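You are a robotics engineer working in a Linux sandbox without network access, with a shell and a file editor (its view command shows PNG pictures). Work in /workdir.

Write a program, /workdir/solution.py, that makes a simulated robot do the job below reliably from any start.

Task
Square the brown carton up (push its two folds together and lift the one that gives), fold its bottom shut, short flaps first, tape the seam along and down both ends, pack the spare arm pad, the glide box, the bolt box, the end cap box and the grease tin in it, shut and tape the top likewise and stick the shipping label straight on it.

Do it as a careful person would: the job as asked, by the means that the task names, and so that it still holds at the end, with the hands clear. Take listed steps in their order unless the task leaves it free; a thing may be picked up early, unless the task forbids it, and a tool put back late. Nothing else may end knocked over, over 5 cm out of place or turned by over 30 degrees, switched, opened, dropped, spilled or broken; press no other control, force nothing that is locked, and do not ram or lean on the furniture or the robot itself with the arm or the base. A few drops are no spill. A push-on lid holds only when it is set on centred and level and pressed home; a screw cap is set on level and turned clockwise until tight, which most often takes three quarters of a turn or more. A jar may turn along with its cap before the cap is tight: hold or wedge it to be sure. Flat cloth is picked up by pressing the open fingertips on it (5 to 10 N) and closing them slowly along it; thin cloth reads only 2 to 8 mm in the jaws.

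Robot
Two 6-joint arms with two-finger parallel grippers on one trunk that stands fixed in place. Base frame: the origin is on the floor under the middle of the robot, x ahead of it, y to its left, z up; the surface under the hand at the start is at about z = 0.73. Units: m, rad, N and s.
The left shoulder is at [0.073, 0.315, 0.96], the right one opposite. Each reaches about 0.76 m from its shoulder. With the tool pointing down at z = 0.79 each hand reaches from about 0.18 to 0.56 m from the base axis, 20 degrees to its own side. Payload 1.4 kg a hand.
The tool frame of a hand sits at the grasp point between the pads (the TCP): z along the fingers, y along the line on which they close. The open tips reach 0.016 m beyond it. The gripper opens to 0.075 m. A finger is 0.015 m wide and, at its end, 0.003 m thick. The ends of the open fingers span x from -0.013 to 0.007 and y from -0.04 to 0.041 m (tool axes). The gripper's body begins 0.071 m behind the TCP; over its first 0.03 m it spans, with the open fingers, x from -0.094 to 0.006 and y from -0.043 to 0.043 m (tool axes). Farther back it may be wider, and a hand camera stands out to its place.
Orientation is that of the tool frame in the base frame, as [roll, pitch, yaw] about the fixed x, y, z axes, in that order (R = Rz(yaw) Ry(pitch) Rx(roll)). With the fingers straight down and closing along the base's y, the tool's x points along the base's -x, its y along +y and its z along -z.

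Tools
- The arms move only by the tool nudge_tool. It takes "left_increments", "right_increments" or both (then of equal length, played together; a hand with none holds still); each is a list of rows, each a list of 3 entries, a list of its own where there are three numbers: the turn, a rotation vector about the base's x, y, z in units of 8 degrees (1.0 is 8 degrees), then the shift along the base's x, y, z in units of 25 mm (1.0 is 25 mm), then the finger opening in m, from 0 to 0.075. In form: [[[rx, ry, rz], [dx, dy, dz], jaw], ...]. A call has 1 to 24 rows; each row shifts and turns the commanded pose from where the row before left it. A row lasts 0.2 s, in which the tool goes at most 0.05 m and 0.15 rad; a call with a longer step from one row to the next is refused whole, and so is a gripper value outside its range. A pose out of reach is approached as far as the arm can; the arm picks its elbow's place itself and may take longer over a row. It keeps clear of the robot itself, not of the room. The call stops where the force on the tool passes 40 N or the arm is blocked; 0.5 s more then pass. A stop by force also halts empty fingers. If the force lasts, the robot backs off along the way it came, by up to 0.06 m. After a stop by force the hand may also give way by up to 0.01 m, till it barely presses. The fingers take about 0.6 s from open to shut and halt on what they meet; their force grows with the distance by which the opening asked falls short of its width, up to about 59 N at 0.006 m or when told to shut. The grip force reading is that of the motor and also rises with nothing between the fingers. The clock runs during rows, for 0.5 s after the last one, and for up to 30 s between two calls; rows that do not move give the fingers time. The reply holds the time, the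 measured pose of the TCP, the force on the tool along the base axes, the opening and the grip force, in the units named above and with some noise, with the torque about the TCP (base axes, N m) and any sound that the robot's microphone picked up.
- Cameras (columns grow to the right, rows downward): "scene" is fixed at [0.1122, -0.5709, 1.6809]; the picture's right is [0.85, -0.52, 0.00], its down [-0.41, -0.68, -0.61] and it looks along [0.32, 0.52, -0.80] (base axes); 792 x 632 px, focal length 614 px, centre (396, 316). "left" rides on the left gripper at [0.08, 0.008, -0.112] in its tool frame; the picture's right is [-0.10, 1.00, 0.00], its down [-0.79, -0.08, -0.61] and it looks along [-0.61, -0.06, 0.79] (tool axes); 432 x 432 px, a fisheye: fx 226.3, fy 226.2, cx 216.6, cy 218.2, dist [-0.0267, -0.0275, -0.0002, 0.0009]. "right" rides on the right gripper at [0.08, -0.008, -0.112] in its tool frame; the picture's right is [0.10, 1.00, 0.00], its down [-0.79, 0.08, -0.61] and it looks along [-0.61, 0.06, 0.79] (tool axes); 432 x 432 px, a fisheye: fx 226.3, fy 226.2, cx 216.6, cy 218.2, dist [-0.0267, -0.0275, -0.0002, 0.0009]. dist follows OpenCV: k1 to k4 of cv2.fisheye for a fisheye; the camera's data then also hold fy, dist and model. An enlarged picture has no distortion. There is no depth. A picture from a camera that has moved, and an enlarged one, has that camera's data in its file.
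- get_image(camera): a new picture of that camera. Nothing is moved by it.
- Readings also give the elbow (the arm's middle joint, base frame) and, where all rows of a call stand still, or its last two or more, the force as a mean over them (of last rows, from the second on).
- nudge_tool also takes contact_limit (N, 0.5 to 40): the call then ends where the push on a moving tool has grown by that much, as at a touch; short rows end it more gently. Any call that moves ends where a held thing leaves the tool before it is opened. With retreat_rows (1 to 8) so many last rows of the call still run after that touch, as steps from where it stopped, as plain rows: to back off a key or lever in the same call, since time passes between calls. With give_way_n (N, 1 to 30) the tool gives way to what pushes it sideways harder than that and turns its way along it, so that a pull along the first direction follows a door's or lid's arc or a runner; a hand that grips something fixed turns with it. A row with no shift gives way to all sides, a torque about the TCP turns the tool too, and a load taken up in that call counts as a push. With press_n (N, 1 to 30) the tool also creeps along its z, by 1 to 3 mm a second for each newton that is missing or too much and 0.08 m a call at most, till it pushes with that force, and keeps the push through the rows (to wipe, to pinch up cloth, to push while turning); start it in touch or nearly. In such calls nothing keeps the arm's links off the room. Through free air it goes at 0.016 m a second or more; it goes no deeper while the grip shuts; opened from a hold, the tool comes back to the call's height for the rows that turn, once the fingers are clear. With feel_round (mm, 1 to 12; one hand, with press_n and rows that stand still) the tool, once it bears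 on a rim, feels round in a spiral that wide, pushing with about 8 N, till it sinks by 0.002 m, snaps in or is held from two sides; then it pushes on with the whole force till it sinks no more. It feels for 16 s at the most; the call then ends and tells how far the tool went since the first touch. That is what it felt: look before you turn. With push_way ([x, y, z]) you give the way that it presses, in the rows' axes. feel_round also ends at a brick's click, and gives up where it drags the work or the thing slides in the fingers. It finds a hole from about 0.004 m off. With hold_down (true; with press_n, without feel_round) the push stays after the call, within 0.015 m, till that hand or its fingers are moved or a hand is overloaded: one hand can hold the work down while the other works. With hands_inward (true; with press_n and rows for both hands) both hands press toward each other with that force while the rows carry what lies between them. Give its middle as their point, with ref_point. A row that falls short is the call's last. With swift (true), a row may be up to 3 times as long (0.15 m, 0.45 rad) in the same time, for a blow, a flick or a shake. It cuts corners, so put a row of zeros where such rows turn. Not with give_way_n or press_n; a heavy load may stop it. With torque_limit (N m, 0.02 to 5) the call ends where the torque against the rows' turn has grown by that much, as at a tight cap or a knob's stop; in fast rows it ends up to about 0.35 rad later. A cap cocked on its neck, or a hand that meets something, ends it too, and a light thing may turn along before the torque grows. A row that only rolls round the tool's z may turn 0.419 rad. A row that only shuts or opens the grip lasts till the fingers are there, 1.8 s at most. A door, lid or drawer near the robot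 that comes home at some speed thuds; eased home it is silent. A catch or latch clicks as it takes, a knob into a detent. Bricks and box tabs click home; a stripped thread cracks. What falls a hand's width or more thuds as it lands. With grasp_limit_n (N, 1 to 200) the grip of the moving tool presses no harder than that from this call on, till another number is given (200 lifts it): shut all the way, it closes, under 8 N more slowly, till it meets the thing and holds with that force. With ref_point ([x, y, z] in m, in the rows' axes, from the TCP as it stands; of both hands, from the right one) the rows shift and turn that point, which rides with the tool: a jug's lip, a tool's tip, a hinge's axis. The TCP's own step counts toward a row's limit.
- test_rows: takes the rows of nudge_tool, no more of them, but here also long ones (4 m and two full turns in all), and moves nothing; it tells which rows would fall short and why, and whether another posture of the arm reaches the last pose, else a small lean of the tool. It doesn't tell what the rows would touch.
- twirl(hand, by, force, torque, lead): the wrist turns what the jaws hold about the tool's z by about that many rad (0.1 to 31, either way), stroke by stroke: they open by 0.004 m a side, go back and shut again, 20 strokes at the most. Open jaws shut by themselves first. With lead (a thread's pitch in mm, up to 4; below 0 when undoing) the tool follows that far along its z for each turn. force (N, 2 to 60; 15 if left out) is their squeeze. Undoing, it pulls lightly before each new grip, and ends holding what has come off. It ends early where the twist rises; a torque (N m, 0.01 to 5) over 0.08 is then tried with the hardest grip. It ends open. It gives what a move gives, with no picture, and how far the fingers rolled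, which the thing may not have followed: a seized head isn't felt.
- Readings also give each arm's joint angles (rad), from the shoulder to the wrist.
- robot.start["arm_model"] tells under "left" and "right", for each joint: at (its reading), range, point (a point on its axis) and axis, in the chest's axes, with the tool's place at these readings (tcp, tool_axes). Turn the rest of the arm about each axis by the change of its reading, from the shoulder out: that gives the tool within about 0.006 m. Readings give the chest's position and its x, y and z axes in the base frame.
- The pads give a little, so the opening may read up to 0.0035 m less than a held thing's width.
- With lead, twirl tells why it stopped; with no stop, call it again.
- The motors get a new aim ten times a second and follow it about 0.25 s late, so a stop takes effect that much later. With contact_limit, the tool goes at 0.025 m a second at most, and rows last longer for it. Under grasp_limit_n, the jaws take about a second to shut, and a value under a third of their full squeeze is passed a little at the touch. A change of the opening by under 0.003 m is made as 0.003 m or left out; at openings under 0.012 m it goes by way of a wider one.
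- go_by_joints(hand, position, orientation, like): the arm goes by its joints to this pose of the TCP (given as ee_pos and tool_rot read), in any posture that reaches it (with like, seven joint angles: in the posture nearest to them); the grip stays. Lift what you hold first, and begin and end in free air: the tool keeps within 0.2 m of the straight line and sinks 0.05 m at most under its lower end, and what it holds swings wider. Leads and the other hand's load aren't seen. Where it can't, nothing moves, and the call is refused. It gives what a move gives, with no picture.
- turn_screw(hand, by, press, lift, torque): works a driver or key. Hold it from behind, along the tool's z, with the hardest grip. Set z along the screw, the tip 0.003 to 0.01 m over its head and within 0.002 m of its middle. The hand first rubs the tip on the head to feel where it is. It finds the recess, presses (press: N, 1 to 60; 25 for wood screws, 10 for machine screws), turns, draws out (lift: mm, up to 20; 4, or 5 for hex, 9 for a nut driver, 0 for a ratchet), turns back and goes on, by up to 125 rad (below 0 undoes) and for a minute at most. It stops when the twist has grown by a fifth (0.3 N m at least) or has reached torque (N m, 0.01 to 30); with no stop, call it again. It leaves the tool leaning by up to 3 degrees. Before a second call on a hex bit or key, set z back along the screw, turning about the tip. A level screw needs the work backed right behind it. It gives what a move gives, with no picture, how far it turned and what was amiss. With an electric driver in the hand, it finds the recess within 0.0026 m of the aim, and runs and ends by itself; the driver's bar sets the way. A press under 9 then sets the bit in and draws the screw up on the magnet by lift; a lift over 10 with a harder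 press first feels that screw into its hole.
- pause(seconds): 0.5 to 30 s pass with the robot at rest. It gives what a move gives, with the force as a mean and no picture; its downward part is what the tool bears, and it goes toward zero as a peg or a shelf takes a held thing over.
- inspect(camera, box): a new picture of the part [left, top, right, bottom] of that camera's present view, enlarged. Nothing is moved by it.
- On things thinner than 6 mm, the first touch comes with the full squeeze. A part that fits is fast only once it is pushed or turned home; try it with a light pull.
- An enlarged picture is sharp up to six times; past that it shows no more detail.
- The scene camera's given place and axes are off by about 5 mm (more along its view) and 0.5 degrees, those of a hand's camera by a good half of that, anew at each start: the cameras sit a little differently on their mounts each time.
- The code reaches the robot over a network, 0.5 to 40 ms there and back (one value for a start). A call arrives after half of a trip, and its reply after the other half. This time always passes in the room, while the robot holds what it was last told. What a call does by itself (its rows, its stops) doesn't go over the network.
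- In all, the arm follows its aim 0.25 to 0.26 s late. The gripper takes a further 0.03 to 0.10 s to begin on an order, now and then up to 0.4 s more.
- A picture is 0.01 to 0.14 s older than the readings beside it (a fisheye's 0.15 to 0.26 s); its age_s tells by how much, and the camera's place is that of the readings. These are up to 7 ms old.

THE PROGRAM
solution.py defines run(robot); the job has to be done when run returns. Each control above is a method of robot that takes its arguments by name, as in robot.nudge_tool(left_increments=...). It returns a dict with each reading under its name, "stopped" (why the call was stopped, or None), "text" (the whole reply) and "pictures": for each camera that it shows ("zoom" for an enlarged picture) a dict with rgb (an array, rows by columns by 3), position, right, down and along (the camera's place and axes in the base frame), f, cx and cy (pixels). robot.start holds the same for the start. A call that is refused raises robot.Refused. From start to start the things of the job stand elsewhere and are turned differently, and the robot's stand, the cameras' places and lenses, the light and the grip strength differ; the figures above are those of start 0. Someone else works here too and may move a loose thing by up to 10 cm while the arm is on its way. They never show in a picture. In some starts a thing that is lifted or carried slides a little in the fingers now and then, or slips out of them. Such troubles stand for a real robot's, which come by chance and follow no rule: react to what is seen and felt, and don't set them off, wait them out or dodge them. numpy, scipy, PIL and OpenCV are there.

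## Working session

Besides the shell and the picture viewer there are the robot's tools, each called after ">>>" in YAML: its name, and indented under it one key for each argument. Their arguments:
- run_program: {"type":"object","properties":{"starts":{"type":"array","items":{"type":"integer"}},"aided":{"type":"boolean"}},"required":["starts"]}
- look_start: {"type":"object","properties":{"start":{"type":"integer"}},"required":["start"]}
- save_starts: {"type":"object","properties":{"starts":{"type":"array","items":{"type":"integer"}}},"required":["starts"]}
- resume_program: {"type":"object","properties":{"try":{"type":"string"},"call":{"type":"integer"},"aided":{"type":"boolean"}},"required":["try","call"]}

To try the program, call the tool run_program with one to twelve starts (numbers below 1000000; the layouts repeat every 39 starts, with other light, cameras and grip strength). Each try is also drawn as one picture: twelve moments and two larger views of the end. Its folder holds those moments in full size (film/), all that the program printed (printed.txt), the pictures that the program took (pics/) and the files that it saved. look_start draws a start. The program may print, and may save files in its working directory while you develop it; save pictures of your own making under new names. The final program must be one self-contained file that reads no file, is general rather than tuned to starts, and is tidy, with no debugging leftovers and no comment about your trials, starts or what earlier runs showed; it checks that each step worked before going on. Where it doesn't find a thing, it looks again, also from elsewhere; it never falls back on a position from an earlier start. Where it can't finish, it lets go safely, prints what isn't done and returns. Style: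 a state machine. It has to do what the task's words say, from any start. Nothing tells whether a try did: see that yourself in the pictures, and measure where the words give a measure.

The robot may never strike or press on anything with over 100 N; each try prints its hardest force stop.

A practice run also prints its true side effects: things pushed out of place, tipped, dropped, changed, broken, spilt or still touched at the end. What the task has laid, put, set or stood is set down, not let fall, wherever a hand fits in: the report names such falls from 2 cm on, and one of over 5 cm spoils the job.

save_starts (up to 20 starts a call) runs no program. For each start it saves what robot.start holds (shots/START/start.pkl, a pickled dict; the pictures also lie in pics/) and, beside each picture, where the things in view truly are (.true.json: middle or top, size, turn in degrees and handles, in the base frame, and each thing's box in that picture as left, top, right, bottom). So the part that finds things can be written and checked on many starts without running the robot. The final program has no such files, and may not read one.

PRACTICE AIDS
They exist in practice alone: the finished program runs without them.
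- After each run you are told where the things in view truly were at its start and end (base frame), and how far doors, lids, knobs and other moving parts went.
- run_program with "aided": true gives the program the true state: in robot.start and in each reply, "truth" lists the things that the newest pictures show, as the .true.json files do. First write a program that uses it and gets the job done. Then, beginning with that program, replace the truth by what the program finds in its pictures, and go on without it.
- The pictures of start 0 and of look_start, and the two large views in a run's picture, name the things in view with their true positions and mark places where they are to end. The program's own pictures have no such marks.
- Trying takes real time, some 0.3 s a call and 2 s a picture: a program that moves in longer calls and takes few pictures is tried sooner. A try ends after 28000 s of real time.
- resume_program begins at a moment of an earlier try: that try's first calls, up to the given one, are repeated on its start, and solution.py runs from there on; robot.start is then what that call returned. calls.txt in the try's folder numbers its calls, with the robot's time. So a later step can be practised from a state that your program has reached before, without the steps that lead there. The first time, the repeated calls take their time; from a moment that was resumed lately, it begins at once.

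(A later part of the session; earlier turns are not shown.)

```bash
cd /workdir; sed -n 253,268p src/job.py; echo ......; sed -n 518,860p src/job.py
```

```text
        for _ in range(3):
            if pieces_between(self.eyes.carton.place, goal, 0.012 * slack, 0.09 * slack) == 1:
                return
            height = 0.08 if self.eyes.carton.stance == ON_BOTTOM else 0.15
            tips = self.clasp(height, goal, height)
            self.haul(lambda h, place: tips(h, place, height), self.eyes.carton.place, goal, lambda: self.inward(8))
            self.unclasp()
            self.expect(place=goal)
            self.look_at_carton(*HANDS, flaps=0.05)
        if pieces_between(self.eyes.carton.place, goal, 0.025, 0.17) > 1:
            raise Trouble("the carton doesn't slide to its place")

    def survey(self):
        """Finds everything, and learns from the same pictures how arms and cameras stray."""
        arms, eyes = self.arms, self.eyes
        self.park(*HANDS)
......
        arms, centre = self.arms, self.eyes.carton.centre()

        def at(hand, angle, reach, *off):
            return arms[hand].eased(lambda lean: on_long_flap(hand, centre, angle, reach, lean, *off))

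        centre = self.go_to_carton(dict(left=at('left', 0, 0.075, 0.025), right=at('right', 0, 0.052, 0.025)), SHUT, flaps=0.05).centre()
        arms.move(dict(left=at('left', 0, 0.075, 0.02), right=at('right', 0, 0.052, 0.02)))
        if self.bend(0, at, centre, LONG_STROKES).min() < 84:
            raise Trouble("a long flap doesn't go flat")
        arms.wait(15)
        arms.move({h: [shift(SIDE[h] * out * centre[:3, 0] + up * Z) @ arms[h].goal for out, up in ((0.015, 0.04), (0.03, 0.08))]
                   for h in HANDS}, pushes={h: 0 * Z for h in HANDS})
        self.expect_flaps()
        self.look_at_carton(*HANDS, opening=0.03, flaps=0.1)
        self.done.add(f'fold the {self.end()} shut')
        return 'tape'

    def tape(self):
        """Holds the long flaps shut and runs the gun up one end, along the seam and down the other end."""
        arms, eyes, gun = self.arms, self.eyes, self.arms['right']
        self.slide(self.station(), 2.5)
        self.park('left')
        self.take('right', 'gun', [TAPING_GRIP])
        centre, steer, wall, top = eyes.carton.centre(), 0.0, END + ROLLER_RADIUS, LID + ROLLER_RADIUS

        def aim(y, z, pitch):
            return rolling(centre @ shift(steer, 0, 0), y, z, pitch) @ inv(gun.held.pose)

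        def look():
            views = eyes.overlook(centre[:3, 3], 0.35) + eyes.look(*HANDS)
            if not eyes.find_held('right', views):
                raise Trouble("can't make out how the gun sits in the jaws")
            gun.point = apply(gun.held.pose, ROLLER)
            return eyes.find_carton(views, flaps=0.05).centre()

        def roll(stations, push, hold=None):
            """Takes the roller through stations (y, z, pitch) with a push (y, z), steering it onto the seam."""
            nonlocal steer
            force, extra = np.linalg.norm(push), 0.0
            way = centre[:3, 1:3] @ push / max(force, 1)
            for count, station in enumerate(stations, 1):
                pushes = dict(right=(force + extra) * way, **(dict(left=centre[:3, 1:3] @ hold) if hold else {}))
                arms.move({**{h: arms[h].goal for h in pushes}, 'right': aim(*station)}, 0.012, pushes=pushes, rest=1)
                off = apply(inv(centre), arms.tip('right'))
                steer = np.clip(steer - 0.5 * off[0], -0.03, 0.03)
                silent = count >= 3 and not any('rip' in sound for sound in arms.heard[-3:])
                extra = np.clip(extra + 0.5 * (force - arms.force('right') @ way) + 1.5 * silent, -1, 0.5 * force)
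                note('  roll', at=(off * 1000).round(), steer=round(steer * 1000), F=centre[:3, :3].T @ arms.force('right'), extra=float(extra), heard=arms.heard[-1])  # dev

        self.travel(dict(left=raised(on_both_flaps(centre, 52)[0], 0.035), right=aim(-wall - 0.035, 0.02, 88)), dict(left=0.072))
        centre = look()
        arms.move(dict(left=raised(on_both_flaps(centre, 52)[0], 0.025)))
        arms.settle('left')
        angles = np.arange(48, 93, 4)
        poses, jaws = zip(*(on_both_flaps(centre, a) for a in angles))
        arms.play(dict(left=poses), dict(left=jaws), dict(left=-np.outer(np.interp(angles, (52, 90), (0, 13)), Z)))
        self.expect(flaps=np.full(4, np.pi / 2))
        centre = look()
        arms.move(dict(right=aim(-wall - 0.01, 0.001, 88)))
        arms.settle('right')
        heard = len(arms.heard)
        roll([(-wall, 0.001, 88)], (3, 0), (-1.5, -13))
        roll([(-wall, z, 88) for z in np.linspace(0.001, 0.05, 6)], (6, 0.5), (-3, -13))
        roll([(-wall, LID + 0.004, 88)], (1, 0), (0, -13))
        roll([(-END - 0.006, top + 0.002, 86), (-END + 0.008, top + 0.002, 84)], (0, 0))
        roll([(y, top, 82) for y in np.linspace(-0.115, -0.01, 11)], (1, -8))
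        arms.move(dict(left=shift(0.02 * centre[:3, 1] + 0.03 * Z) @ arms['left'].goal), pushes=dict(left=0 * Z))
        arms.move(dict(left=brace(centre, 0.03)), jaws=dict(left=0))
        centre = look()
        arms.move(dict(left=brace(centre, 0.003)), 0.01)
        arms.stay(2, pushes=dict(left=-12 * Z))
        roll([(y, top, np.interp(y, (0, 0.12), (78, 44))) for y in np.linspace(0, 0.105, 11)], (1, -8))
        roll([(0.108, top, 46), (END + 0.006, top + 0.002, 42), (wall + 0.002, LID + 0.002, 40), (wall + 0.002, LID - 0.008, 40)], (0, 0))
        roll([(wall, LID - 0.008, 38)], (-3, 0), (1.5, -12))
        roll(np.linspace((wall, LID - 0.008, 38), (wall, -0.003, 41), 6), (-6, -0.5), (3, -12))
        sounds = arms.heard[heard:]
        for pitch in range(45, 75, 4):
            roll([(wall, -0.003, pitch)], (-5, 0))
            if 'snap' in arms.heard[-1]:
                break
        note('taped', rips=sum('rip' in sound for sound in sounds), snaps=[k - len(sounds) for k, sound in enumerate(arms.heard[heard:]) if 'snap' in sound])  # dev
        roll([(wall + 0.02, 0.015, 52)], (0, 0), (0, -12))
        arms.move(dict(left=brace(centre, 0.04)), pushes=dict(left=0 * Z))
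        self.park('left')
        arms.move(dict(right=aim(wall + 0.01, 0.11, 55)))
        # The tape rips off its roll every 20 mm as it sticks, and snaps where it is cut.
        if sum('rip' in sound for sound in sounds) < 15 or any('snap' in sound for sound in sounds[:-2]):
            raise Trouble("the tape didn't stick all the way")
        self.done.add(f'tape the {self.end()}')
        return 'lay_gun'

    def lay_gun(self):
        """Lays the gun on its board, ready to be taken either way round."""
        self.move_gun(self.gun_rest())
        self.look_at_carton('left', flaps=0.1)
        if f'tape the {self.end()}' not in self.done:
            return 'tape'
        return 'turn_over' if self.end() == 'bottom' else 'turn_carton'

    def turn_over(self):
        """Lifts the carton by two points below its middle, so that it swings bottom down, and sets it down."""
        arms, eyes = self.arms, self.eyes
        grip, high = CREASES[0] + FLAP - PIVOT, 0.178
        goal = self.station()
        tips = self.clasp(grip, goal, high)
        place = eyes.carton.place
        arms.stay(3, pushes=self.inward(10))
        arms.move({h: [tips(h, place, grip + 0.024), tips(h, goal, grip + 0.044, 0, 10)] for h in HANDS}, 0.012)
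        arms.move({h: tips(h, goal, high, 0, 15) for h in HANDS}, 0.008)
        arms.wait(2)
        say('up')  # dev
        peek('up')  # dev
        arms.move({h: tips(h, goal, 0.12, 0, 15) for h in HANDS}, 0.012)
        arms.move({h: tips(h, goal, LID + PIVOT - 0.003, 0, 15) for h in HANDS}, 0.008)
        say('down')  # dev
        self.unclasp()
        guesses = [eyes.carton._replace(place=goal, stance=ON_BOTTOM, flaps=np.zeros(4)), eyes.carton._replace(place=goal)]
        if self.look_at_carton(*HANDS, guesses=guesses, flaps=0.05).stance != ON_BOTTOM:
            raise Trouble("the carton didn't turn over")
        self.bent[:] = 0
        return 'fetch_board'

    def fetch_board(self):
        """Brings the carton and the order board to where the left hand reaches straight down to both."""
        left, things = self.arms['left'], self.eyes.things
        board = self.look_at_board(things['order board'])
        self.home.setdefault('order board', board)
        grips = [[things[name] @ grip for grip in packing_grips(name)] for name in self.unpacked()]
        rim = np.pad(edge_points(box(shift(0, 0, 0.02), (WIDTH + 2 * CARD, 2 * END, 0.03), BROWN), 0.02)[0], ((0, 0), (0, 1)))

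        def ease(pull, others=()):
            return min(0.13, *(max(left.ease(shift(-pull * X) @ grip, others) for grip in ways) for ways in grips))

        def room(place):
            around = placed(shift(-pull * X) @ board, SHAPES['order board']) + self.eyes.parts('carton')
            return min(4 * clearance(moved(place, rim), around) + 0.05, ease(pull, self.eyes.carton._replace(place=place).parts()))

        pull = max(np.arange(0, 0.25, 0.01), key=ease)
        pull += 0.012 * (pull > 0)
        self.slide(max((level(0.375, y, (49 + 100 * y) * DEG) for y in np.linspace(0.04, -0.05, 10)), key=room))
        self.park('right')
        if pull:
            self.move_board(shift(-pull * X) @ board)
        return 'pack'

    def pack(self):
        """Takes the next thing from the order board and sets it in the carton."""
        arms, eyes, arm, name = self.arms, self.eyes, self.arms['left'], self.unpacked()[0]
        if not arm.held:
            self.take('left', name, packing_grips(name))

        def spot():
            place = eyes.carton.place @ shift(PACKING[name][0] + 2 * CARD * Z)
            return level(*place[:2, 3], heading(place @ tool(0 * Z, -Z, Y) @ arm.held.pose), place[2, 3])

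        def over(pose, *heights):
            return [arm.above(pose, TABLE + z - pose[2, 3]) for z in heights]

        self.travel(dict(left=over(spot() @ inv(arm.held.pose), 0.24)[0]))
        views = eyes.look('left')
        eyes.find_held('left', views)
        eyes.find_carton(views, flaps=0.05)
        arms.move(dict(left=over(spot() @ inv(arm.held.pose), 0.24, 0.21)))
        arms.settle('left')
        arms.move(dict(left=over(spot() @ inv(arm.held.pose), 0.18, 0.15, 0.125)), 0.018)
        self.put('left', spot(), 0.01)
        arms.move(dict(left=over(arm.goal, 0.125, 0.15, 0.18)), 0.02)
        pose, met = eyes.adjust(SHAPES[name], eyes.things[name], (0.01, 0.01, 0.003, 0, 0, 0.12), eyes.look('left'), name, NEAR_SPREADS)
        note('packed', met=met, thing=(name, pose))  # dev
        arms.move(dict(left=over(arm.goal, 0.23)))
        if met < HARDLY_MET:
            raise Trouble(f"can't see the {name} in the carton")
        eyes.load[name] = inv(eyes.carton.place) @ eyes.things.pop(name)
        self.done.add(f'pack the {name}')
        return 'pack' if self.unpacked() else 'return_board'

    def return_board(self):
        """Pushes the order board back, and slides the carton to the station."""
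        home = self.home['order board']
        if pieces_between(self.look_at_board(self.eyes.things['order board']), home, 0.025, 0.3) > 1:
            self.move_board(home)
        self.done.add('put the order board back')
        self.slide(self.station())
        return 'fold_short'

    def turn_carton(self):
        """Turns the carton's seam toward the robot, as the label will lie in the hand."""
        y = np.clip(self.corridor(0.48)[1, 3], -0.06, 0.04)
        self.slide(level(0.48, y, (98 + 100 * y) * DEG))
        self.park('left')
        return 'return_gun'

    def return_gun(self):
        """Turns the gun back to how it lay."""
        self.move_gun(self.home['gun'], [CARRYING_GRIP])
        self.done.add('put the tape gun back')
        return 'label'

    def label(self):
        """Draws the label off its feeder and lays it on the carton, beside the seam."""
        arms, eyes, label = self.arms, self.eyes, self.eyes.things['label']

        def spot():
            return eyes.carton.centre() @ shift(-0.044, 0, LID) @ turn(-np.pi / 2 * Z)

        def at(label, back, up, grip):
            return label @ shift(-back, 0, up) @ grip

        grips = [label_grip(slope, yaw) for slope in (20, 28, 36, 44) for yaw in (0, -8, -16, 8)]
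        grip = arms['right'].easiest(lambda grip: [at(label, 0.045, 0.01, grip), at(spot(), 0.04, 0.01, grip)], grips)
        self.travel(dict(right=at(label, 0.045, 0.02, grip)), dict(right=0.03))
        label = self.look_at('label', 'right')
        for back in (0.03, 0.0):
            arms.move(dict(right=at(label, back, 0, grip)), 0.01)
            arms.settle('right')
        arms.stay(5, jaws=dict(right=0), grasp_limit_n=20)
        say('pinch', 'right')  # dev
        arms.move(dict(right=[at(label, 0.02, 0.015, grip), at(label, 0.04, 0.04, grip)]), 0.008)
        arms.move(dict(right=at(label, 0.04, 0.11, grip)))
        _, met = eyes.adjust(SHAPES['label'], label, (0.005, 0.005, 0, 0, 0, 0.05), eyes.overlook(label[:3, 3], 0.2) + eyes.look('right'), 'label')
        note('left on the feeder', met=met)  # dev
        if met > WELL_MET:
            raise Trouble('the jaws missed the label')
        arms.move(dict(right=at(spot(), 0, 0.095, grip)))
        self.look_at_carton('right')
        arms.move(dict(right=at(spot(), 0, 0.07, grip)))
        arms.settle('right')
        peek('over', 0.15)  # dev
        arms.move(dict(right=at(spot(), 0, 0.007, grip)), 0.008)
        peek('down', 0.15)  # dev
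        arms.stay(3, jaws=dict(right=0.008))
        arms.move(dict(right=[at(spot(), 0.03, 0.01, grip), at(spot(), 0.04, 0.06, grip)]), 0.008)
        eyes.things['label'] = spot()
        return 'press_label'

    def press_label(self):
        """Presses the label down from end to end, and checks that it sits straight."""
        arms, eyes = self.arms, self.eyes

        def tips(along, height):
            return arms['right'].eased(lambda lean: slanted('right', eyes.things['label'], (along, 0, height), lean, 0))

        self.travel(dict(right=tips(0, 0.06)), dict(right=0.045))
        label = self.look_at('label', 'right')
        for along in (0, 0.042, -0.042):
            arms.move(dict(right=[tips(along, 0.015), tips(along, -0.002)]), 0.015)
            arms.stay(3, pushes=dict(right=-8 * Z))
            arms.move(dict(right=tips(along, 0.015)), pushes=dict(right=0 * Z))
        self.park(*HANDS)
        if abs((inv(self.look_at_carton(*HANDS).place) @ label)[0, 0]) > np.sin(10 * DEG):
            print("The label doesn't sit straight.")
        self.done.add('stick the label on')
        return None

    def let_go(self):
        """Takes the pushes off, lets go of all but a thing that is still held, and draws the hands back."""
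        arms, eyes = self.arms, self.eyes
        arms.ease_off(*HANDS)
        arms.wait(1)
        for hand, arm in arms.arm.items():
            if arm.held and abs(arms.opening(hand) - HANDLING[arm.held.name][0]) > 0.008:
                name, pose = arm.held.name, arms.pose(hand) @ arm.held.pose
                eyes.things[name] = level(*pose[:2, 3], heading(pose), TABLE + BOARD / 2 + GUN_HEIGHT * (name == 'gun'))
                eyes.missing.add(name)
                arm.held = None
            arm.point = TIP * Z
        arms.stay(3, jaws={h: arms[h].jaw if arms[h].held else min(arms.opening(h) + 0.012, 0.075) for h in HANDS})
        for back, up in ((0.03, 0.015), (0.0, 0.07)):
            arms.move({h: arm.goal if arms.tip(h)[2] > 0.97 else arm.above(arm.goal @ shift(0, 0, -back), up)
                       for h, arm in arms.arm.items()}, 0.02)

    def search(self, name):
        """Looks for a thing from several places, and farther round."""
        eyes = self.eyes
        x, y, _ = eyes.things[name][:3, 3]
        hand = 'left' if y > 0 else 'right'
        views = eyes.overlook(vec(x, y, TABLE), 0.35) + eyes.look(hand)
        for aside in () if self.arms[hand].held else (0.08, -0.08):
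            point = (np.clip(x, 0.33, 0.45), SIDE[hand] * np.clip(abs(y) + aside, 0.1, 0.5), 0.99)
            self.travel({hand: self.arms[hand].eased(lambda lean: slanted(hand, np.eye(4), point, 14 + lean, 0))}, {hand: 0.075})
            views += eyes.overlook(vec(x, y, TABLE), 0.35) + eyes.look(hand)
        eyes.find(name, views, sure=False, reach=0.22)

    def recover(self):
        """After trouble: gets the hands clear, finds how things stand now, and goes on from there."""
        eyes, state = self.eyes, self.failed
        self.let_go()
        self.park(*HANDS)
        if state == 'survey':
            return state
        for name in sorted(eyes.missing):
            self.search(name)
        if state in ('centre', 'squeeze', 'square_up', 'stand_up'):
            return self.take_stock()
        if state in ('fold_short', 'fold_long'):
            self.expect_flaps()
        self.look_at_carton(*HANDS, flaps=0.15)
        if state == 'pack' and not self.arms['left'].held:
            return 'fetch_board'
        return 'lay_gun' if state in ('tape', 'return_gun') else state

    def take_stock(self):
        """Finds how far the carton has been opened, and names the step that comes next."""
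        carton = self.eyes.carton
        guesses = [carton._replace(stance=LYING, opening=a * DEG) for a in (2, 20, 45, 70, 90)]
        if self.failed == 'stand_up':
            guesses.append(Carton(self.station(), ON_FLAPS, np.pi / 2, np.zeros(4)))
        carton = self.look_at_carton(*HANDS, guesses=guesses, opening=0.15)
        if carton.stance == ON_FLAPS:
            return 'fold_short'
        return 'centre' if carton.opening < 10 * DEG else 'square_up' if carton.opening < 60 * DEG else 'stand_up'

    def give_up(self):
        """Sets down what the hands hold where it came from, and takes them away."""
        self.let_go()
        for hand, arm in self.arms.arm.items():
            if arm.held:
                name = arm.held.name
                place = self.gun_rest() if name == 'gun' else self.home[name]
                self.travel({hand: arm.above(place @ inv(arm.held.pose), 0.05)})
                self.put(hand, place, 0.02)
                self.arms.move({hand: arm.above(arm.goal, 0.08)})
        self.park(*HANDS)


def run(robot):
    job, state = Job(robot), 'survey'
    job, state = spy(job, state)  # dev
    while state:
        try:
            following = getattr(job, state)()
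            job.tries[state] = 0
        except Trouble as trouble:
            print(f'{state}: {trouble}')
            peek('TROUBLE %s %s' % (state, trouble))  # dev
            job.tries[state] += 1
            job.failed = job.failed if state == 'recover' else state
            following = None if state == 'give_up' else 'give_up' if job.tries[state] > RETRIES else 'recover'
        state = following
        state = mark(state)  # dev
    undone = [step for step in STEPS if step not in job.done]
    print('Not done: ' + ', '.join(undone) + '.' if undone else 'The job is done.')
```

```bash
cd /workdir; cat src/poses.py; cat dev/dry.py
```

```text
# ---------------------------------------------------------------- where the hands go

LEFT_FOLD, RIGHT_FOLD = LENGTH / 2, -LENGTH / 2 - WIDTH
LID, END, CRADLE_JAW, PINCH_DEPTH = CREASES[0] + CARD, LENGTH / 2 + CARD, 0.06, 0.018
PINCHED = CREASES[1] + FLAP - PINCH_DEPTH
CARRYING_GRIP = tool((-0.075, -0.015, -0.004), (np.tan(10 * DEG), 0, -1), -X)
TAPING_GRIP = tool((-0.075, -0.015, -0.004), (np.tan(12 * DEG), 0, -1), X)
GUN_BALLS = np.vstack([chain((-0.14, -0.015, 0), (-0.03, -0.015, 0), 0.019, 6),
                       chain(ROLLER - 0.016 * Z, ROLLER + 0.016 * Z, 0.014, 3), [[0.11, -0.025, 0, 0.028]],
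                       [(0.036 + 0.03 * np.cos(a), 0.0095 + 0.03 * np.sin(a), 0, 0.028) for a in np.arange(8) * np.pi / 4]])
# Views for matching arms and cameras: the fingertips from the carton's middle, forward lean, inward tilt, roll.
SURVEY = (((-0.03, 0.17, 0.045), 10, 30, 0), ((0.0, 0.13, 0.12), 20, 40, 85), ((0.0, 0.26, 0.16), 10, -15, -70),
          ((-0.06, 0.14, 0.17), 55, 10, 20), ((-0.02, 0.33, 0.15), 10, 0, 10))


def slanted(hand, place, point, lean, tilt, camera=-X):
    """Fingertips at a point of a place, pointing down, ahead by lean and toward the other hand by tilt (degrees)."""
    return place @ poke(point, (np.tan(lean * DEG), -SIDE[hand] * np.tan(tilt * DEG), -1), camera)


def park(hand):
    return slanted(hand, np.eye(4), (0.335, SIDE[hand] * 0.42, 0.985), 14, 6)


def survey_pose(hand, middle, view, more):
    (x, y, z), lean, tilt, roll = view
    pose = slanted(hand, level(np.clip(middle[0], 0.42, 0.44), middle[1], 0), (x, SIDE[hand] * y, z), lean + more, tilt)
    return pose @ turn(SIDE[hand] * roll * DEG * Z)


def right_fold(opening):
    """How far the right fold goes left and up as the lying carton opens (degrees)."""
    a = opening * DEG
    return WIDTH * vec(0, np.cos(FLAT) - np.cos(a), np.sin(a) - np.sin(FLAT)) - CARD * np.sin(a) * Y


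def cradle(place, opening, lean, out=0.0):
    """The right hand's open jaws over the lying carton's upper right corner."""
    tilt = np.interp(opening, (40, 93, 111), (25, 32, 6))
    sin, cos = np.sin(tilt * DEG), np.cos(tilt * DEG)
    sunk = np.interp(opening, (60, 90, 93, 111), (CRADLE_JAW * sin * sin / cos, 0, 0, -0.009))
    corner = vec(0, RIGHT_FOLD, 0.014) + right_fold(opening)
    return slanted('right', place, corner + (0, CRADLE_JAW / 2 * cos + sunk - out, -CRADLE_JAW / 2 * sin), lean, tilt)


def pinch(hand, middle, opening, slope, depth=PINCH_DEPTH):
    """Jaws round the edge of a short flap of the open tube, sloping down to the front wall by so many degrees."""
    wall = middle @ wall_frames(opening)[2 - SIDE[hand]]
    way = vec(np.cos(slope * DEG), -SIDE[hand] * np.sin(slope * DEG), 0)
    return wall @ poke((depth - CREASES[1] - FLAP, 0, 0), way, -SIDE[hand] * Y)


def tipped(start, end, angle, lift):
    """The tube's middle on its way from lying at start to standing at end, as it turns over its far flaps' edges."""
    first, a = apply(start, -PINCHED * X), angle * DEG
    spot = [np.interp(angle, (0, 50, 90), way) for way in zip(first, (0.375, end[1, 3]), end[:2, 3])]
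    yaw = np.interp(angle, (0, 50, 90), (heading(start), 0, heading(end)))
    z = TABLE + (PINCHED + CREASES[0] + FLAP) * np.sin(a) + (WIDTH / 2 + CARD) * np.cos(a) + lift
    return level(spot[0], spot[1], yaw, z) @ turn(a * Y) @ shift(PINCHED * X)


def on_flap(angle, reach, half, crease, off):
    """How far from the standing carton's middle, and how high over it, fingertips are that touch a flap."""
    sin, cos = np.sin(angle * DEG), np.cos(angle * DEG)
    return half - reach * sin + off * cos, crease + reach * cos + off * sin


def flap_under(hand, centre, short, tip):
    """The angle of the flap under a hand's fingertips, and how far they are from its crease."""
    point = apply(inv(centre), tip)
    inward, up = (WIDTH, LENGTH)[short] / 2 - SIDE[hand] * point[short], point[2] - CREASES[short]
    reach = np.hypot(inward, up)
    return (np.arctan2(inward, up) + np.arcsin(min(1, 0.007 / reach))) / DEG, reach


def on_short_flap(hand, centre, angle, reach, lean, off=0.007):
    """Fingertips on a short flap; as it goes down, the hand's camera swings outward, clear of the long flaps."""
    y, z = on_flap(angle, reach, LENGTH / 2, CREASES[1], off)
    tilts, roll = dict(left=((25, 25, 25, 24), 90), right=((10, 18, 25, 17), -75))[hand]
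    swung = np.interp(angle, (45, 95), (0, 1))
    return slanted(hand, centre, (0.015 * (swung - 1), SIDE[hand] * y, z), lean, np.interp(angle, (0, 50, 90, 120), tilts),
                   rot(-swung * roll * DEG * Z) @ -X)


def on_long_flap(hand, centre, angle, reach, lean, off=0.007):
    """The left hand works the back flap and the right hand the front one."""
    x, z = on_flap(angle, reach, WIDTH / 2, CREASES[0], off)
    if hand == 'left':
        return slanted(hand, centre, (x, 0.06, z), lean, 45, Y)
    return slanted(hand, centre, (-x, 0.06, z), 35 + lean / 2, 30)


def on_both_flaps(centre, angle):
    """The left hand's pose and opening for holding both long flaps down."""
    x, z = on_flap(angle, 0.064, WIDTH / 2, CREASES[0], 0.007)
    return slanted('left', centre, (0, 0.06, z), 0, 45, Y), min(0.075, 2 * x - 0.003)


def brace(centre, height):
    """The left fingertips on the shut carton, beside the gun's way."""
    return slanted('left', centre, (0.06, 0.08, LID + height), -35, 55, Y)


def rolling(centre, y, z, pitch):
    """The gun with its roller at a point over the seam, trailing its nose, which points down by so many degrees."""
    return centre @ shift(0, y, z) @ turn(-np.pi / 2 * Z) @ turn(pitch * DEG * Y) @ turn(np.pi / 2 * X) @ shift(-ROLLER)


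def on_long_wall(hand, place, height, swing, out=0.0):
    """Shut fingertips against the middle of a long wall of the standing carton, swung along it by so many degrees."""
    side, sin, cos = SIDE[hand], np.sin(50 * DEG), np.cos(50 * DEG)
    way = vec(-side * cos, -side * sin * np.sin(swing * DEG), -sin * np.cos(swing * DEG))
    pose = place @ poke((side * (WIDTH / 2 + 0.009 + out), 0, height), way, -place[0, :3])
    return pose @ turn(dict(left=20, right=60)[hand] * DEG * Z)


def label_grip(slope, yaw):
    """Jaws round the near end of the label, sloping down and turned to the left by so many degrees."""
    return shift(-0.039 * X) @ turn(yaw * DEG * Z) @ poke(0 * X, (1, 0, -np.tan(slope * DEG)), -Y)
"""dry run of job states on a saved layout with a perfect fake robot and perfect eyes; reports reach margins and clearances"""
exec(open('/workdir/dev/layouts.py').read().split("if __name__")[0])
class Ideal:
    class Refused(Exception): pass
    def __init__(s,n): s.start=start_of(n); s.calls=0; s.rows=0; s.width=0.003
    def reply(s):
        r={'stopped':None,'text':''}
        for h in HANDS:
            a=s.arms[h]; T=forward(h,a.angles(a.goal)[0])[0]
            r[h+'_ee_pos']=T[:3,3]; r[h+'_tool_rot']=Rotation.from_matrix(T[:3,:3]).as_euler('xyz'); r[h+'_opening']=max(a.jaw,s.width); r['heard']='rip'; r[h+'_joint angles']=0
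        return r
    def nudge_tool(s,**k): s.calls+=1; s.rows+=len(next(iter(k.values()))); return s.reply()
    def pause(s,**k): return s.reply()
    go_by_joints=pause
def fine(jaw):
    zs=np.linspace(0.016,-0.07,12); far=np.interp(-zs,-FINGER[:,0],FINGER[:,1]); th=np.interp(-zs,-FINGER[:,0],FINGER[:,2])
    return np.array([(x,sd*(jaw/2+k*t),z,0) for z,f,t in zip(zs,far,th) for x in np.linspace(f,0.006,4) for sd in(-1,1) for k in(0,1)])
LEAFLETS=pickle.load(open('/workdir/dev/leaflets.pkl','rb')); LEAFLETS.update({0:level(.669,.03,3*DEG),7:level(.661,-.024,8*DEG),10:level(.745,-.155,13*DEG),13:level(.718,-.153,-6*DEG),16:level(.722,-.073,0),11:level(.745,-.12,2*DEG),18:level(.69,-.105,7*DEG)})
def dry(n):
    C,P,th=layout(n); r=Ideal(n); j=Job(r); r.arms=j.arms; j.eyes.things=dict(P); j.eyes.carton=C
    j.eyes.look=lambda *c:[]; j.eyes.overlook=lambda *a:[]; j.eyes.first_look=j.eyes.find_small_things=j.eyes.find_leaflet=lambda *v:0; j.eyes.leaflet=placed(LEAFLETS[n],LEAFLET); j.eyes.adjust=lambda s,p,*a:(p,0.3); j.eyes.calibrate=lambda *a:1
    def find(views,guesses=None,**k):
        if guesses: j.eyes.carton=guesses[{'squeeze':1,'square_up':2,'fold_long':1}.get(j.state,0)]
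        return j.eyes.carton
    j.eyes.find_carton=find; j.eyes.find_held=j.eyes.sight_fingertips=lambda *a:1; j.eyes.find_flaps=lambda v,f:j.eyes.carton.flaps[f]/DEG
    def findthing(name,views,*a): r.width=HANDLING.get(name,[0.003])[0]; return j.eyes.things[name]
    j.eyes.find=findthing
    board=j.look_at_board; j.look_at_board=lambda g: board(blend(j.eyes.things['order board'],g,1/0.7))
    for k in('order board','packing board','gun','feeder','label'):
        if k in P: j.eyes.things[k]=slid(P[k],(0,0,-np.pi*np.round(heading(P[k])/np.pi)))
    play=j.arms.play; j.worst={}; j.tag=''
    def watch(paths,jaws=None,*a,**k):
        A=j.arms; n=max(map(len,paths.values())); line=sys._getframe(1)
        while 'job.py' not in line.f_code.co_filename or line.f_code.co_name in('travel','park','go_to_carton'): line=line.f_back
        around=j.eyes.parts('carton',*[x.held.name for x in A.arm.values() if x.held],*j.ignore,*{'take':[line.f_locals.get('name')],'put':[line.f_locals.get('name')]+(['packing board'] if line.f_locals.get('name')=='gun' else []),'move_gun':['gun'],'pack':list(j.eyes.load)+[line.f_locals.get('name')],'label':['label'],'press_label':['label']}.get(line.f_code.co_name,[]),*(['order board']+list(ITEMS) if j.state.endswith('board') and line.f_code.co_name in('haul','drag') else []))
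        for i in range(n):
            T={h:paths[h][min(i,len(paths[h])-1)] if h in paths else A[h].goal for h in HANDS}; q={h:A[h].angles(T[h]) for h in HANDS}
            jw={h:np.atleast_1d((jaws or {}).get(h,A[h].jaw)) for h in HANDS}; jw={h:v[min(i,len(v)-1)] for h,v in jw.items()}
            B={h:A[h].balls(q[h][0],jw[h]) for h in HANDS}; w={}; pts={}
            for h in HANDS:
                w['reach '+h[0]]=q[h][1]; pts[h]=np.vstack([B[h][UPPER_BALLS:ARM_BALLS+len(PALM)],moved(T[h],fine(jw[h])),B[h][ARM_BALLS+len(PALM)+2*len(FINGER_BALLS):]]); w['around '+h[0]]=clearance(pts[h],around); w['leaflet '+h[0]]=clearance(B[h][UPPER_BALLS:],j.eyes.leaflet); w['trunk '+h[0]]=clearance(B[h][UPPER_BALLS:],TRUNK[:1]); w['mast '+h[0]]=clearance(B[h][UPPER_BALLS:],TRUNK[1:])
                w['table '+h[0]]=clearance(B[h][UPPER_BALLS:ARM_BALLS+len(PALM)],FIXED[2:3]); w['self '+h[0]]=ball_gap(B[h][:UPPER_BALLS],B[h][ARM_BALLS:])
            if j.state=='pack' and not A['left'].held and line.f_code.co_name=='take': w['carton l']=clearance(pts['left'],j.eyes.carton.parts())-0.01
            w['arms']=ball_gap(B['left'],B['right'])
            for key,v in w.items():
                if v<j.worst.get(key,(9,))[0]:
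                    why=''; h={'l':'left','r':'right'}.get(key[-1])
                    if 'reach' in key: d=np.r_[q[h][0]-JOINT_LOW,JOINT_HIGH-q[h][0]]; why=' %s%d'%('-+'[d.argmin()//6],d.argmin()%6) if d.min()<v+1e-6 else ' far'
                    if 'around' in key and v<0.004: b=pts[h]; near=min((k for k in j.eyes.things if any(p.pose is not None and np.allclose(p.pose,placed(j.eyes.things[k],SHAPES[k])[0].pose) for p in around)),key=lambda k:clearance(b,placed(j.eyes.things[k],SHAPES[k]))); why=' '+near[:7]
                    j.worst[key]=(v,line.f_lineno,why)
        return play(paths,jaws,*a,**k)
    j.arms.play=watch; j.ignore=()
    return j
def report(j,n,state):
    bad={k:v for k,v in j.worst.items() if v[0]<(0.04 if 'reach' in k else 0.03 if 'trunk' in k else 0.004)}; j.worst={}
    if bad: print(n,state,'; '.join('%s %.3f@%d%s'%(k,*v) for k,v in bad.items()))
def go(n,stop=None):
    j=dry(n); st='survey'
    while st and st!=stop:
        j.state=st
        try: nxt=getattr(j,st)()
        except Trouble as t:
            import traceback; print(n,st,'TROUBLE',t,[f.lineno for f in traceback.extract_tb(t.__traceback__) if 'job.py' in f.filename]); return j
        report(j,n,st); st=nxt
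        if j.state=='centre' and os.environ.get('V'): print(n,'tube',j.eyes.carton.place[:2,3])
        if j.state=='fetch_board' and os.environ.get('V'): print(n,'fetch_board',j.eyes.carton.place[:2,3],j.eyes.things['order board'][:2,3])
    return j
if __name__=='__main__' and len(sys.argv)>1:
    for n in sys.argv[1:]: j=go(int(n)); print(n,'calls',j.arms.robot.calls,'rows',j.arms.robot.rows)
```

```bash
cd /workdir; cat src/arms.py
```

```text
# ---------------------------------------------------------------- moving

STIFFNESS = vec(80, 80, 80, 9.6, 9.6, 9.6)
FRICTION = vec(0.006, 0.021, 0.0165, 0.017, 0.02, 0.014)
# The bar that the arms stand on, and the robot's mast.
TRUNK = [box(shift(-0.09, 0, 0.845), (0.47, 1.0, 0.13), GREY), disc(shift(-0.05, 0, 1.2), 0.1, 0.8, GREY)]
FIXED = TRUNK + [box(shift(0.75, 0, TABLE - 0.05), (1.0, 3.0, 0.1), GREY)]
ROOM, ELBOW_BENT = 0.025, vec(0, 0, 0.36, 0, 0, 0)


class Trouble(Exception):
    """A step didn't go as it should."""


def find_way(start, end, allowed):
    """A short row of postures from start to end over allowed ones, found by growing a tree from each; or none."""
    def free(a, b):
        return all(map(allowed, np.linspace(b, a, int(np.abs(b - a).max() / 0.06) + 2)[:-1]))

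    def nearest(tree, angles):
        return min(tree, key=lambda way: np.abs(way[-1] - angles).sum())

    if free(start, end):
        return [start, end]
    chance, trees = np.random.default_rng(0), ([[start]], [[end]])
    for k in range(1500):
        aim = np.clip(start + chance.random() * (end - start) + chance.normal(0, 0.6, 6), JOINT_LOW + ELBOW_BENT + 0.1, JOINT_HIGH - 0.1)
        way = nearest(trees[k % 2], aim)
        angles = way[-1] + (aim - way[-1]) * min(1, chance.uniform(0.05, 0.35) / np.abs(aim - way[-1]).max())
        if free(way[-1], angles):
            trees[k % 2].append(way + [angles])
            back = nearest(trees[1 - k % 2], angles)
            if free(angles, back[-1]):
                break
    else:
        return []
    way = (way + [angles] + back[::-1])[::-1 if k % 2 else 1]
    for _ in range(40):
        i, j = np.sort(chance.choice(len(way) - 1, 2, replace=False))
        a, b = (way[n] + chance.random() * (way[n + 1] - way[n]) for n in (i, j))
        if free(a, b):
            way = way[:i + 1] + [a, b] + way[j + 1:]
    short = way[:1]
    while len(way) > 1:
        way = way[max(n for n in range(1, len(way)) if n == 1 or free(way[0], way[n])):]
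        short.append(way[0])
    return short


def stretched(poses, count):
    """So many poses along a row of them, after the first."""
    marks = np.linspace(0, len(poses) - 1.000001, count + 1)[1:]
    return [blend(poses[int(mark)], poses[int(mark) + 1], mark % 1) for mark in marks]


class Arm:
    """One arm: how its readings stray from the truth, what it was last told, and what it bears."""

    def __init__(self, hand, reply):
        self.hand, self.side = hand, SIDE[hand]
        self.stray, self.friction = np.zeros(9), np.array([FRICTION, FRICTION])
        self.jaw, self.held, self.point, self.lost = 0.075, None, TIP * Z, False
        self.start_over(reply)

    def start_over(self, reply):
        self.told = read_pose(reply, self.hand)
        self.goal = self.true_pose(inverse(self.hand, self.told)[0], self.stray)
        self.lead, self.push = np.zeros(6), np.zeros(3)

    def lag(self):
        """How far friction keeps each joint behind its aim, after the way it went last."""
        return self.lead * np.where(self.lead > 0, *self.friction)

    def true_pose(self, angles, stray):
        """Where the tool is when the joints read these angles; stray holds six joint offsets and a shift."""
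        return shift(stray[6:]) @ forward(self.hand, angles + stray[:6])[0]

    def set_stray(self, stray):
        self.goal, self.stray = self.true_pose(self.angles(self.goal)[0], stray), stray

    def angles(self, pose):
        """The joint readings at which the tool truly has this pose, and their margin to the joints' ends."""
        true, margin = inverse(self.hand, shift(-self.stray[6:]) @ pose)
        angles = true - self.stray[:6]
        return angles, min(margin, (angles - JOINT_LOW).min(), (JOINT_HIGH - angles).min())

    def margin(self, pose):
        return self.angles(pose)[1]

    def ease(self, pose, others=()):
        """How well a pose is within reach: by its margin to the joints' ends and by the room for all but the fingers."""
        angles, margin = self.angles(pose)
        return min(margin, 4 * clearance(arm_balls(self.hand, angles, 0)[UPPER_BALLS:ARM_BALLS + len(PALM)], [*TRUNK, *others]))

    def easiest(self, make, options, margin=0.1):
        """The first option for which make gives poses well within reach, or else the one nearest to that."""
        margins = []
        for option in options:
            margins.append(min(map(self.ease, np.reshape(make(option), (-1, 4, 4)))))
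            if margins[-1] >= margin:
                break
        return options[int(np.argmax(margins))]

    def eased(self, make, options=range(0, 60, 2), margin=0.1):
        """The pose that make gives for the easiest option."""
        return make(self.easiest(make, options, margin))

    def above(self, pose, height):
        return self.leant(raised(pose, height), 0.1, 50)

    def leant(self, pose, margin, most):
        """A pose leaning toward the shoulder about the working point, by as few degrees as give that margin."""
        if self.margin(pose) >= margin:
            return pose
        point = apply(pose, self.point)
        axis = unit(np.cross(point - SHOULDER[self.hand], Z))
        return self.eased(lambda lean: turn(lean * DEG * axis, point) @ pose, np.arange(0, most, 1), margin)

    def balls(self, angles, jaw, loaded=True):
        balls = arm_balls(self.hand, angles + self.stray[:6], jaw) + np.r_[self.stray[6:], 0]
        if self.held and loaded:
            balls = np.vstack([balls, moved(self.true_pose(angles, self.stray) @ self.held.pose, self.held.balls)])
        return balls

    def sag(self, angles, push):
        """How far the soft joints give under a push and under the weight of what is held."""
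        pose, points, axes = forward(self.hand, angles + self.stray[:6])
        torque = np.cross(axes, apply(pose, self.point) - points) @ push
        if self.held:
            torque += np.cross(axes, (pose @ self.held.pose)[:3, 3] - points) @ Z * self.held.weight
        return torque / STIFFNESS

    def route(self, goal, jaw, obstacles, other_arm=None):
        """Poses, a row apart, that take the arm to a goal with room to spare; none if no way is found."""
        def gaps(angles):
            balls = self.balls(angles, max(jaw, self.jaw))
            return vec(clearance(balls[UPPER_BALLS:], obstacles + FIXED), ball_gap(balls[:UPPER_BALLS], balls[ARM_BALLS:]),
                       1 if other_arm is None else ball_gap(balls, other_arm))

        def roomy(angles):
            need = np.min([gap + 0.04 * np.abs(angles - end).max() for end, gap in zip(ends, end_gaps)], 0)
            return (gaps(angles) > np.minimum(need, ROOM) - 0.004).all()

        ends = [self.angles(pose)[0] for pose in (self.goal, goal)]
        end_gaps = [gaps(end) for end in ends]
        way, poses = find_way(*ends, roomy), []
        for a, b in zip(way, way[1:]):
            fine = [self.true_pose(angles, self.stray) for angles in np.linspace(a, b, 9)]
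            count = max(pieces_between(p, q, 0.04 / 8, 0.135 / 8) for p, q in zip(fine, fine[1:]))
            poses += [self.true_pose(angles, self.stray) for angles in np.linspace(a, b, count + 1)[1:]]
        return poses


class Arms:
    """Moves both arms in true coordinates, making up for their stray, friction and softness."""

    def __init__(self, robot):
        self.robot, self.reply = robot, robot.start
        self.arm = {hand: Arm(hand, robot.start) for hand in HANDS}
        self.heard = []

    def __getitem__(self, hand):
        return self.arm[hand]

    def call(self, name, **arguments):
        try:
            self.reply = getattr(self.robot, name)(**arguments)
        except self.robot.Refused as refusal:
            raise Trouble(f'{name} was refused: {refusal}') from refusal
        self.heard.append(str(self.reply.get('heard') or ''))

    def read(self, hand):
        return inverse(hand, read_pose(self.reply, hand))[0]

    def pose(self, hand):
        return self[hand].true_pose(self.read(hand), self[hand].stray)

    def tip(self, hand):
        return apply(self.pose(hand), self[hand].point)

    def opening(self, hand):
        return self.reply[hand + '_opening']

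    def force(self, hand):
        """The push of a hand at rest, reckoned from how far its joints lag their aim."""
        arm, angles = self[hand], self.read(hand)
        lag = inverse(hand, arm.told)[0] - angles - arm.lag() - arm.sag(angles, np.zeros(3))
        give = np.column_stack([arm.sag(angles, way) - arm.sag(angles, 0 * way) for way in np.eye(3)])
        return np.linalg.lstsq(give / FRICTION[:, None], lag / FRICTION, rcond=None)[0]

    def play(self, paths, jaws=None, pushes=None, rest=2, **options):
        """Takes each hand through its poses, a row each; jaws and pushes are one value, or a list of one for each."""
        count = max(map(len, paths.values()))
        aims = {hand: self.aims(self[hand], path, (jaws or {}).get(hand), (pushes or {}).get(hand), count, rest)
                for hand, path in paths.items()}
        rows = {hand: [] for hand in paths}
        for k in range(count + rest):
            pieces = max(pieces_between(self[hand].told, aims[hand][k][0], 0.049, 0.148) for hand in paths)
            for hand in paths:
                arm, (aim, jaw) = self[hand], aims[hand][k]
                spin = rotvec(aim[:3, :3] @ arm.told[:3, :3].T) / (8 * DEG * pieces)
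                rows[hand] += [[spin.tolist(), ((aim - arm.told)[:3, 3] / (0.025 * pieces)).tolist(), jaw]] * pieces
                arm.told, arm.jaw = aim, jaw
        total = len(rows[hand])
        for part in np.array_split(np.arange(total), -(-total // 24)):
            self.call('nudge_tool', **{hand + '_increments': [rows[hand][k] for k in part] for hand in rows}, **options)
            shortfalls = [float(length) for length in re.findall(r'short by ([\d.]+) m', self.reply['text'])]
            for hand in paths:
                self[hand].lost |= bool(self.reply['stopped'] or shortfalls)
            if self.reply['stopped'] or max(shortfalls, default=0) > 0.006:
                for hand in paths:
                    self[hand].start_over(self.reply)
                raise Trouble(self.reply['stopped'] or 'a hand fell short of its place')

    @staticmethod
    def aims(arm, path, jaw, push, count, rest):
        """What the arm must be told, row by row, so that it follows a path with a push."""
        jaws = np.atleast_1d(arm.jaw if jaw is None else jaw)
        pushes = np.atleast_2d(arm.push if push is None else push)
        if len(pushes) == 1:
            pushes = np.linspace(arm.push, pushes[0], min(count, 4) + 1)[1:]
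        last, aims = arm.angles(arm.goal)[0], []
        for k in range(count + rest):
            arm.goal, arm.push = path[min(k, len(path) - 1)], pushes[min(k, len(pushes) - 1)]
            arm.goal = arm.leant(arm.goal, 0.03, 12)
            angles = arm.angles(arm.goal)[0]
            arm.lead, last = np.clip(arm.lead + (angles - last) / 0.004, -1, 1), angles
            aim = angles + arm.lag() + arm.sag(angles, arm.push)
            aim = np.clip(aim, JOINT_LOW + ELBOW_BENT + 0.004, JOINT_HIGH - 0.004)
            aims.append((forward(arm.hand, aim)[0], float(jaws[min(k, len(jaws) - 1)])))
        return aims

    def move(self, goals, step=0.03, **rest):
        """Takes each hand straight to a pose, or through a list of them, keeping pace with the other hand."""
        ways = {hand: [self[hand].goal] + (goal if isinstance(goal, list) else [goal]) for hand, goal in goals.items()}
        paths = {hand: [] for hand in ways}
        for k in range(1, max(map(len, ways.values()))):
            legs = {hand: (way[min(k - 1, len(way) - 1)], way[min(k, len(way) - 1)]) for hand, way in ways.items()}
            count = max(pieces_between(a, b, step, 0.12) for a, b in legs.values())
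            for hand, (a, b) in legs.items():
                paths[hand] += [blend(a, b, (i + 1) / count) for i in range(count)]
        self.play(paths, **rest)

    def stay(self, rows=1, jaws=None, pushes=None, **options):
        """Changes the jaws or the pushes where the hands stand."""
        self.play({hand: [self[hand].goal] * rows for hand in {**(jaws or {}), **(pushes or {})}}, jaws, pushes, **options)

    def ease_off(self, *hands):
        """Takes the pushes off, and lets the hands stay where they have got to."""
        self.play({hand: [self.pose(hand)] * 2 for hand in hands}, pushes={hand: 0 * Z for hand in hands}, rest=0)

    def wait(self, seconds):
        self.call('pause', seconds=seconds)

    def settle(self, *hands):
        """Takes out what friction has left of the way, in free air."""
        for _ in range(2):
            paths = {}
            for hand in hands:
                arm = self[hand]
                error = arm.angles(arm.goal)[0] - self.read(hand)
                off = np.abs(error) > 0.005
                if off.any():
                    learnt = off * error * np.array([arm.lead == 1, arm.lead == -1]) * arm.lead
                    arm.friction = np.clip(arm.friction + learnt, -0.01, 0.05)
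                    arm.lead = np.where(off, np.sign(error), arm.lead)
                    paths[hand] = [arm.goal]
            if paths:
                self.play(paths)

    def anchor(self, hand):
        """Makes the arm's command known again after a stop, by naming the present pose outright."""
        arm, reply = self[hand], self.reply
        self.call('go_by_joints', hand=hand, position=reply[hand + '_ee_pos'], orientation=reply[hand + '_tool_rot'],
                  like=reply[hand + '_joint angles'])
        arm.start_over(reply)
        arm.lost = False

    def travel(self, goals, obstacles, jaws=None):
        """Takes the hands through free air to poses, round whatever is in the way: together if they can, else in turn."""
        jaws = {hand: (jaws or {}).get(hand, self[hand].jaw) for hand in HANDS}
        if any(self[hand].margin(goal) < -0.05 for hand, goal in goals.items()):
            raise Trouble("a hand can't reach its place")

        def balls(hand, pose):
            return self[hand].balls(self[hand].angles(pose)[0], max(jaws[hand], self[hand].jaw))

        ends = {hand: (self[hand].goal, goals.get(hand, self[hand].goal)) for hand in HANDS}
        ways = {hand: self[hand].route(ends[hand][1], jaws[hand], obstacles) for hand in HANDS}
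        if all(ways.values()):
            count = max(map(len, ways.values()))
            ways = {hand: stretched([self[hand].goal] + way, count) for hand, way in ways.items()}
            need = min(ROOM, *(ball_gap(*map(balls, HANDS, pair)) for pair in zip(*ends.values()))) - 0.004
            if all(ball_gap(*map(balls, HANDS, pair)) > need for pair in zip(*ways.values())):
                return self.follow({hand: ways[hand] for hand in goals}, jaws)
        for one, other in (HANDS, HANDS[::-1]):
            ways = {one: self[one].route(ends[one][1], jaws[one], obstacles, balls(other, ends[other][0])),
                    other: self[other].route(ends[other][1], jaws[other], obstacles, balls(one, ends[one][1]))}
            if all(ways.values()):
                for hand in [hand for hand in ways if hand in goals]:
                    self.follow({hand: ways[hand]}, jaws)
                return None
        raise Trouble('no free way for the arms')

    def follow(self, ways, jaws):
        """Plays ways through free air; there an arm that was stopped earlier learns its command anew."""
        for hand in ways:
            self[hand].friction = (self[hand].friction + FRICTION) / 2
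        self.play(ways, jaws)
        for hand, way in ways.items():
            if self[hand].lost:
                self.anchor(hand)
                self.move({hand: way[-1]})
```

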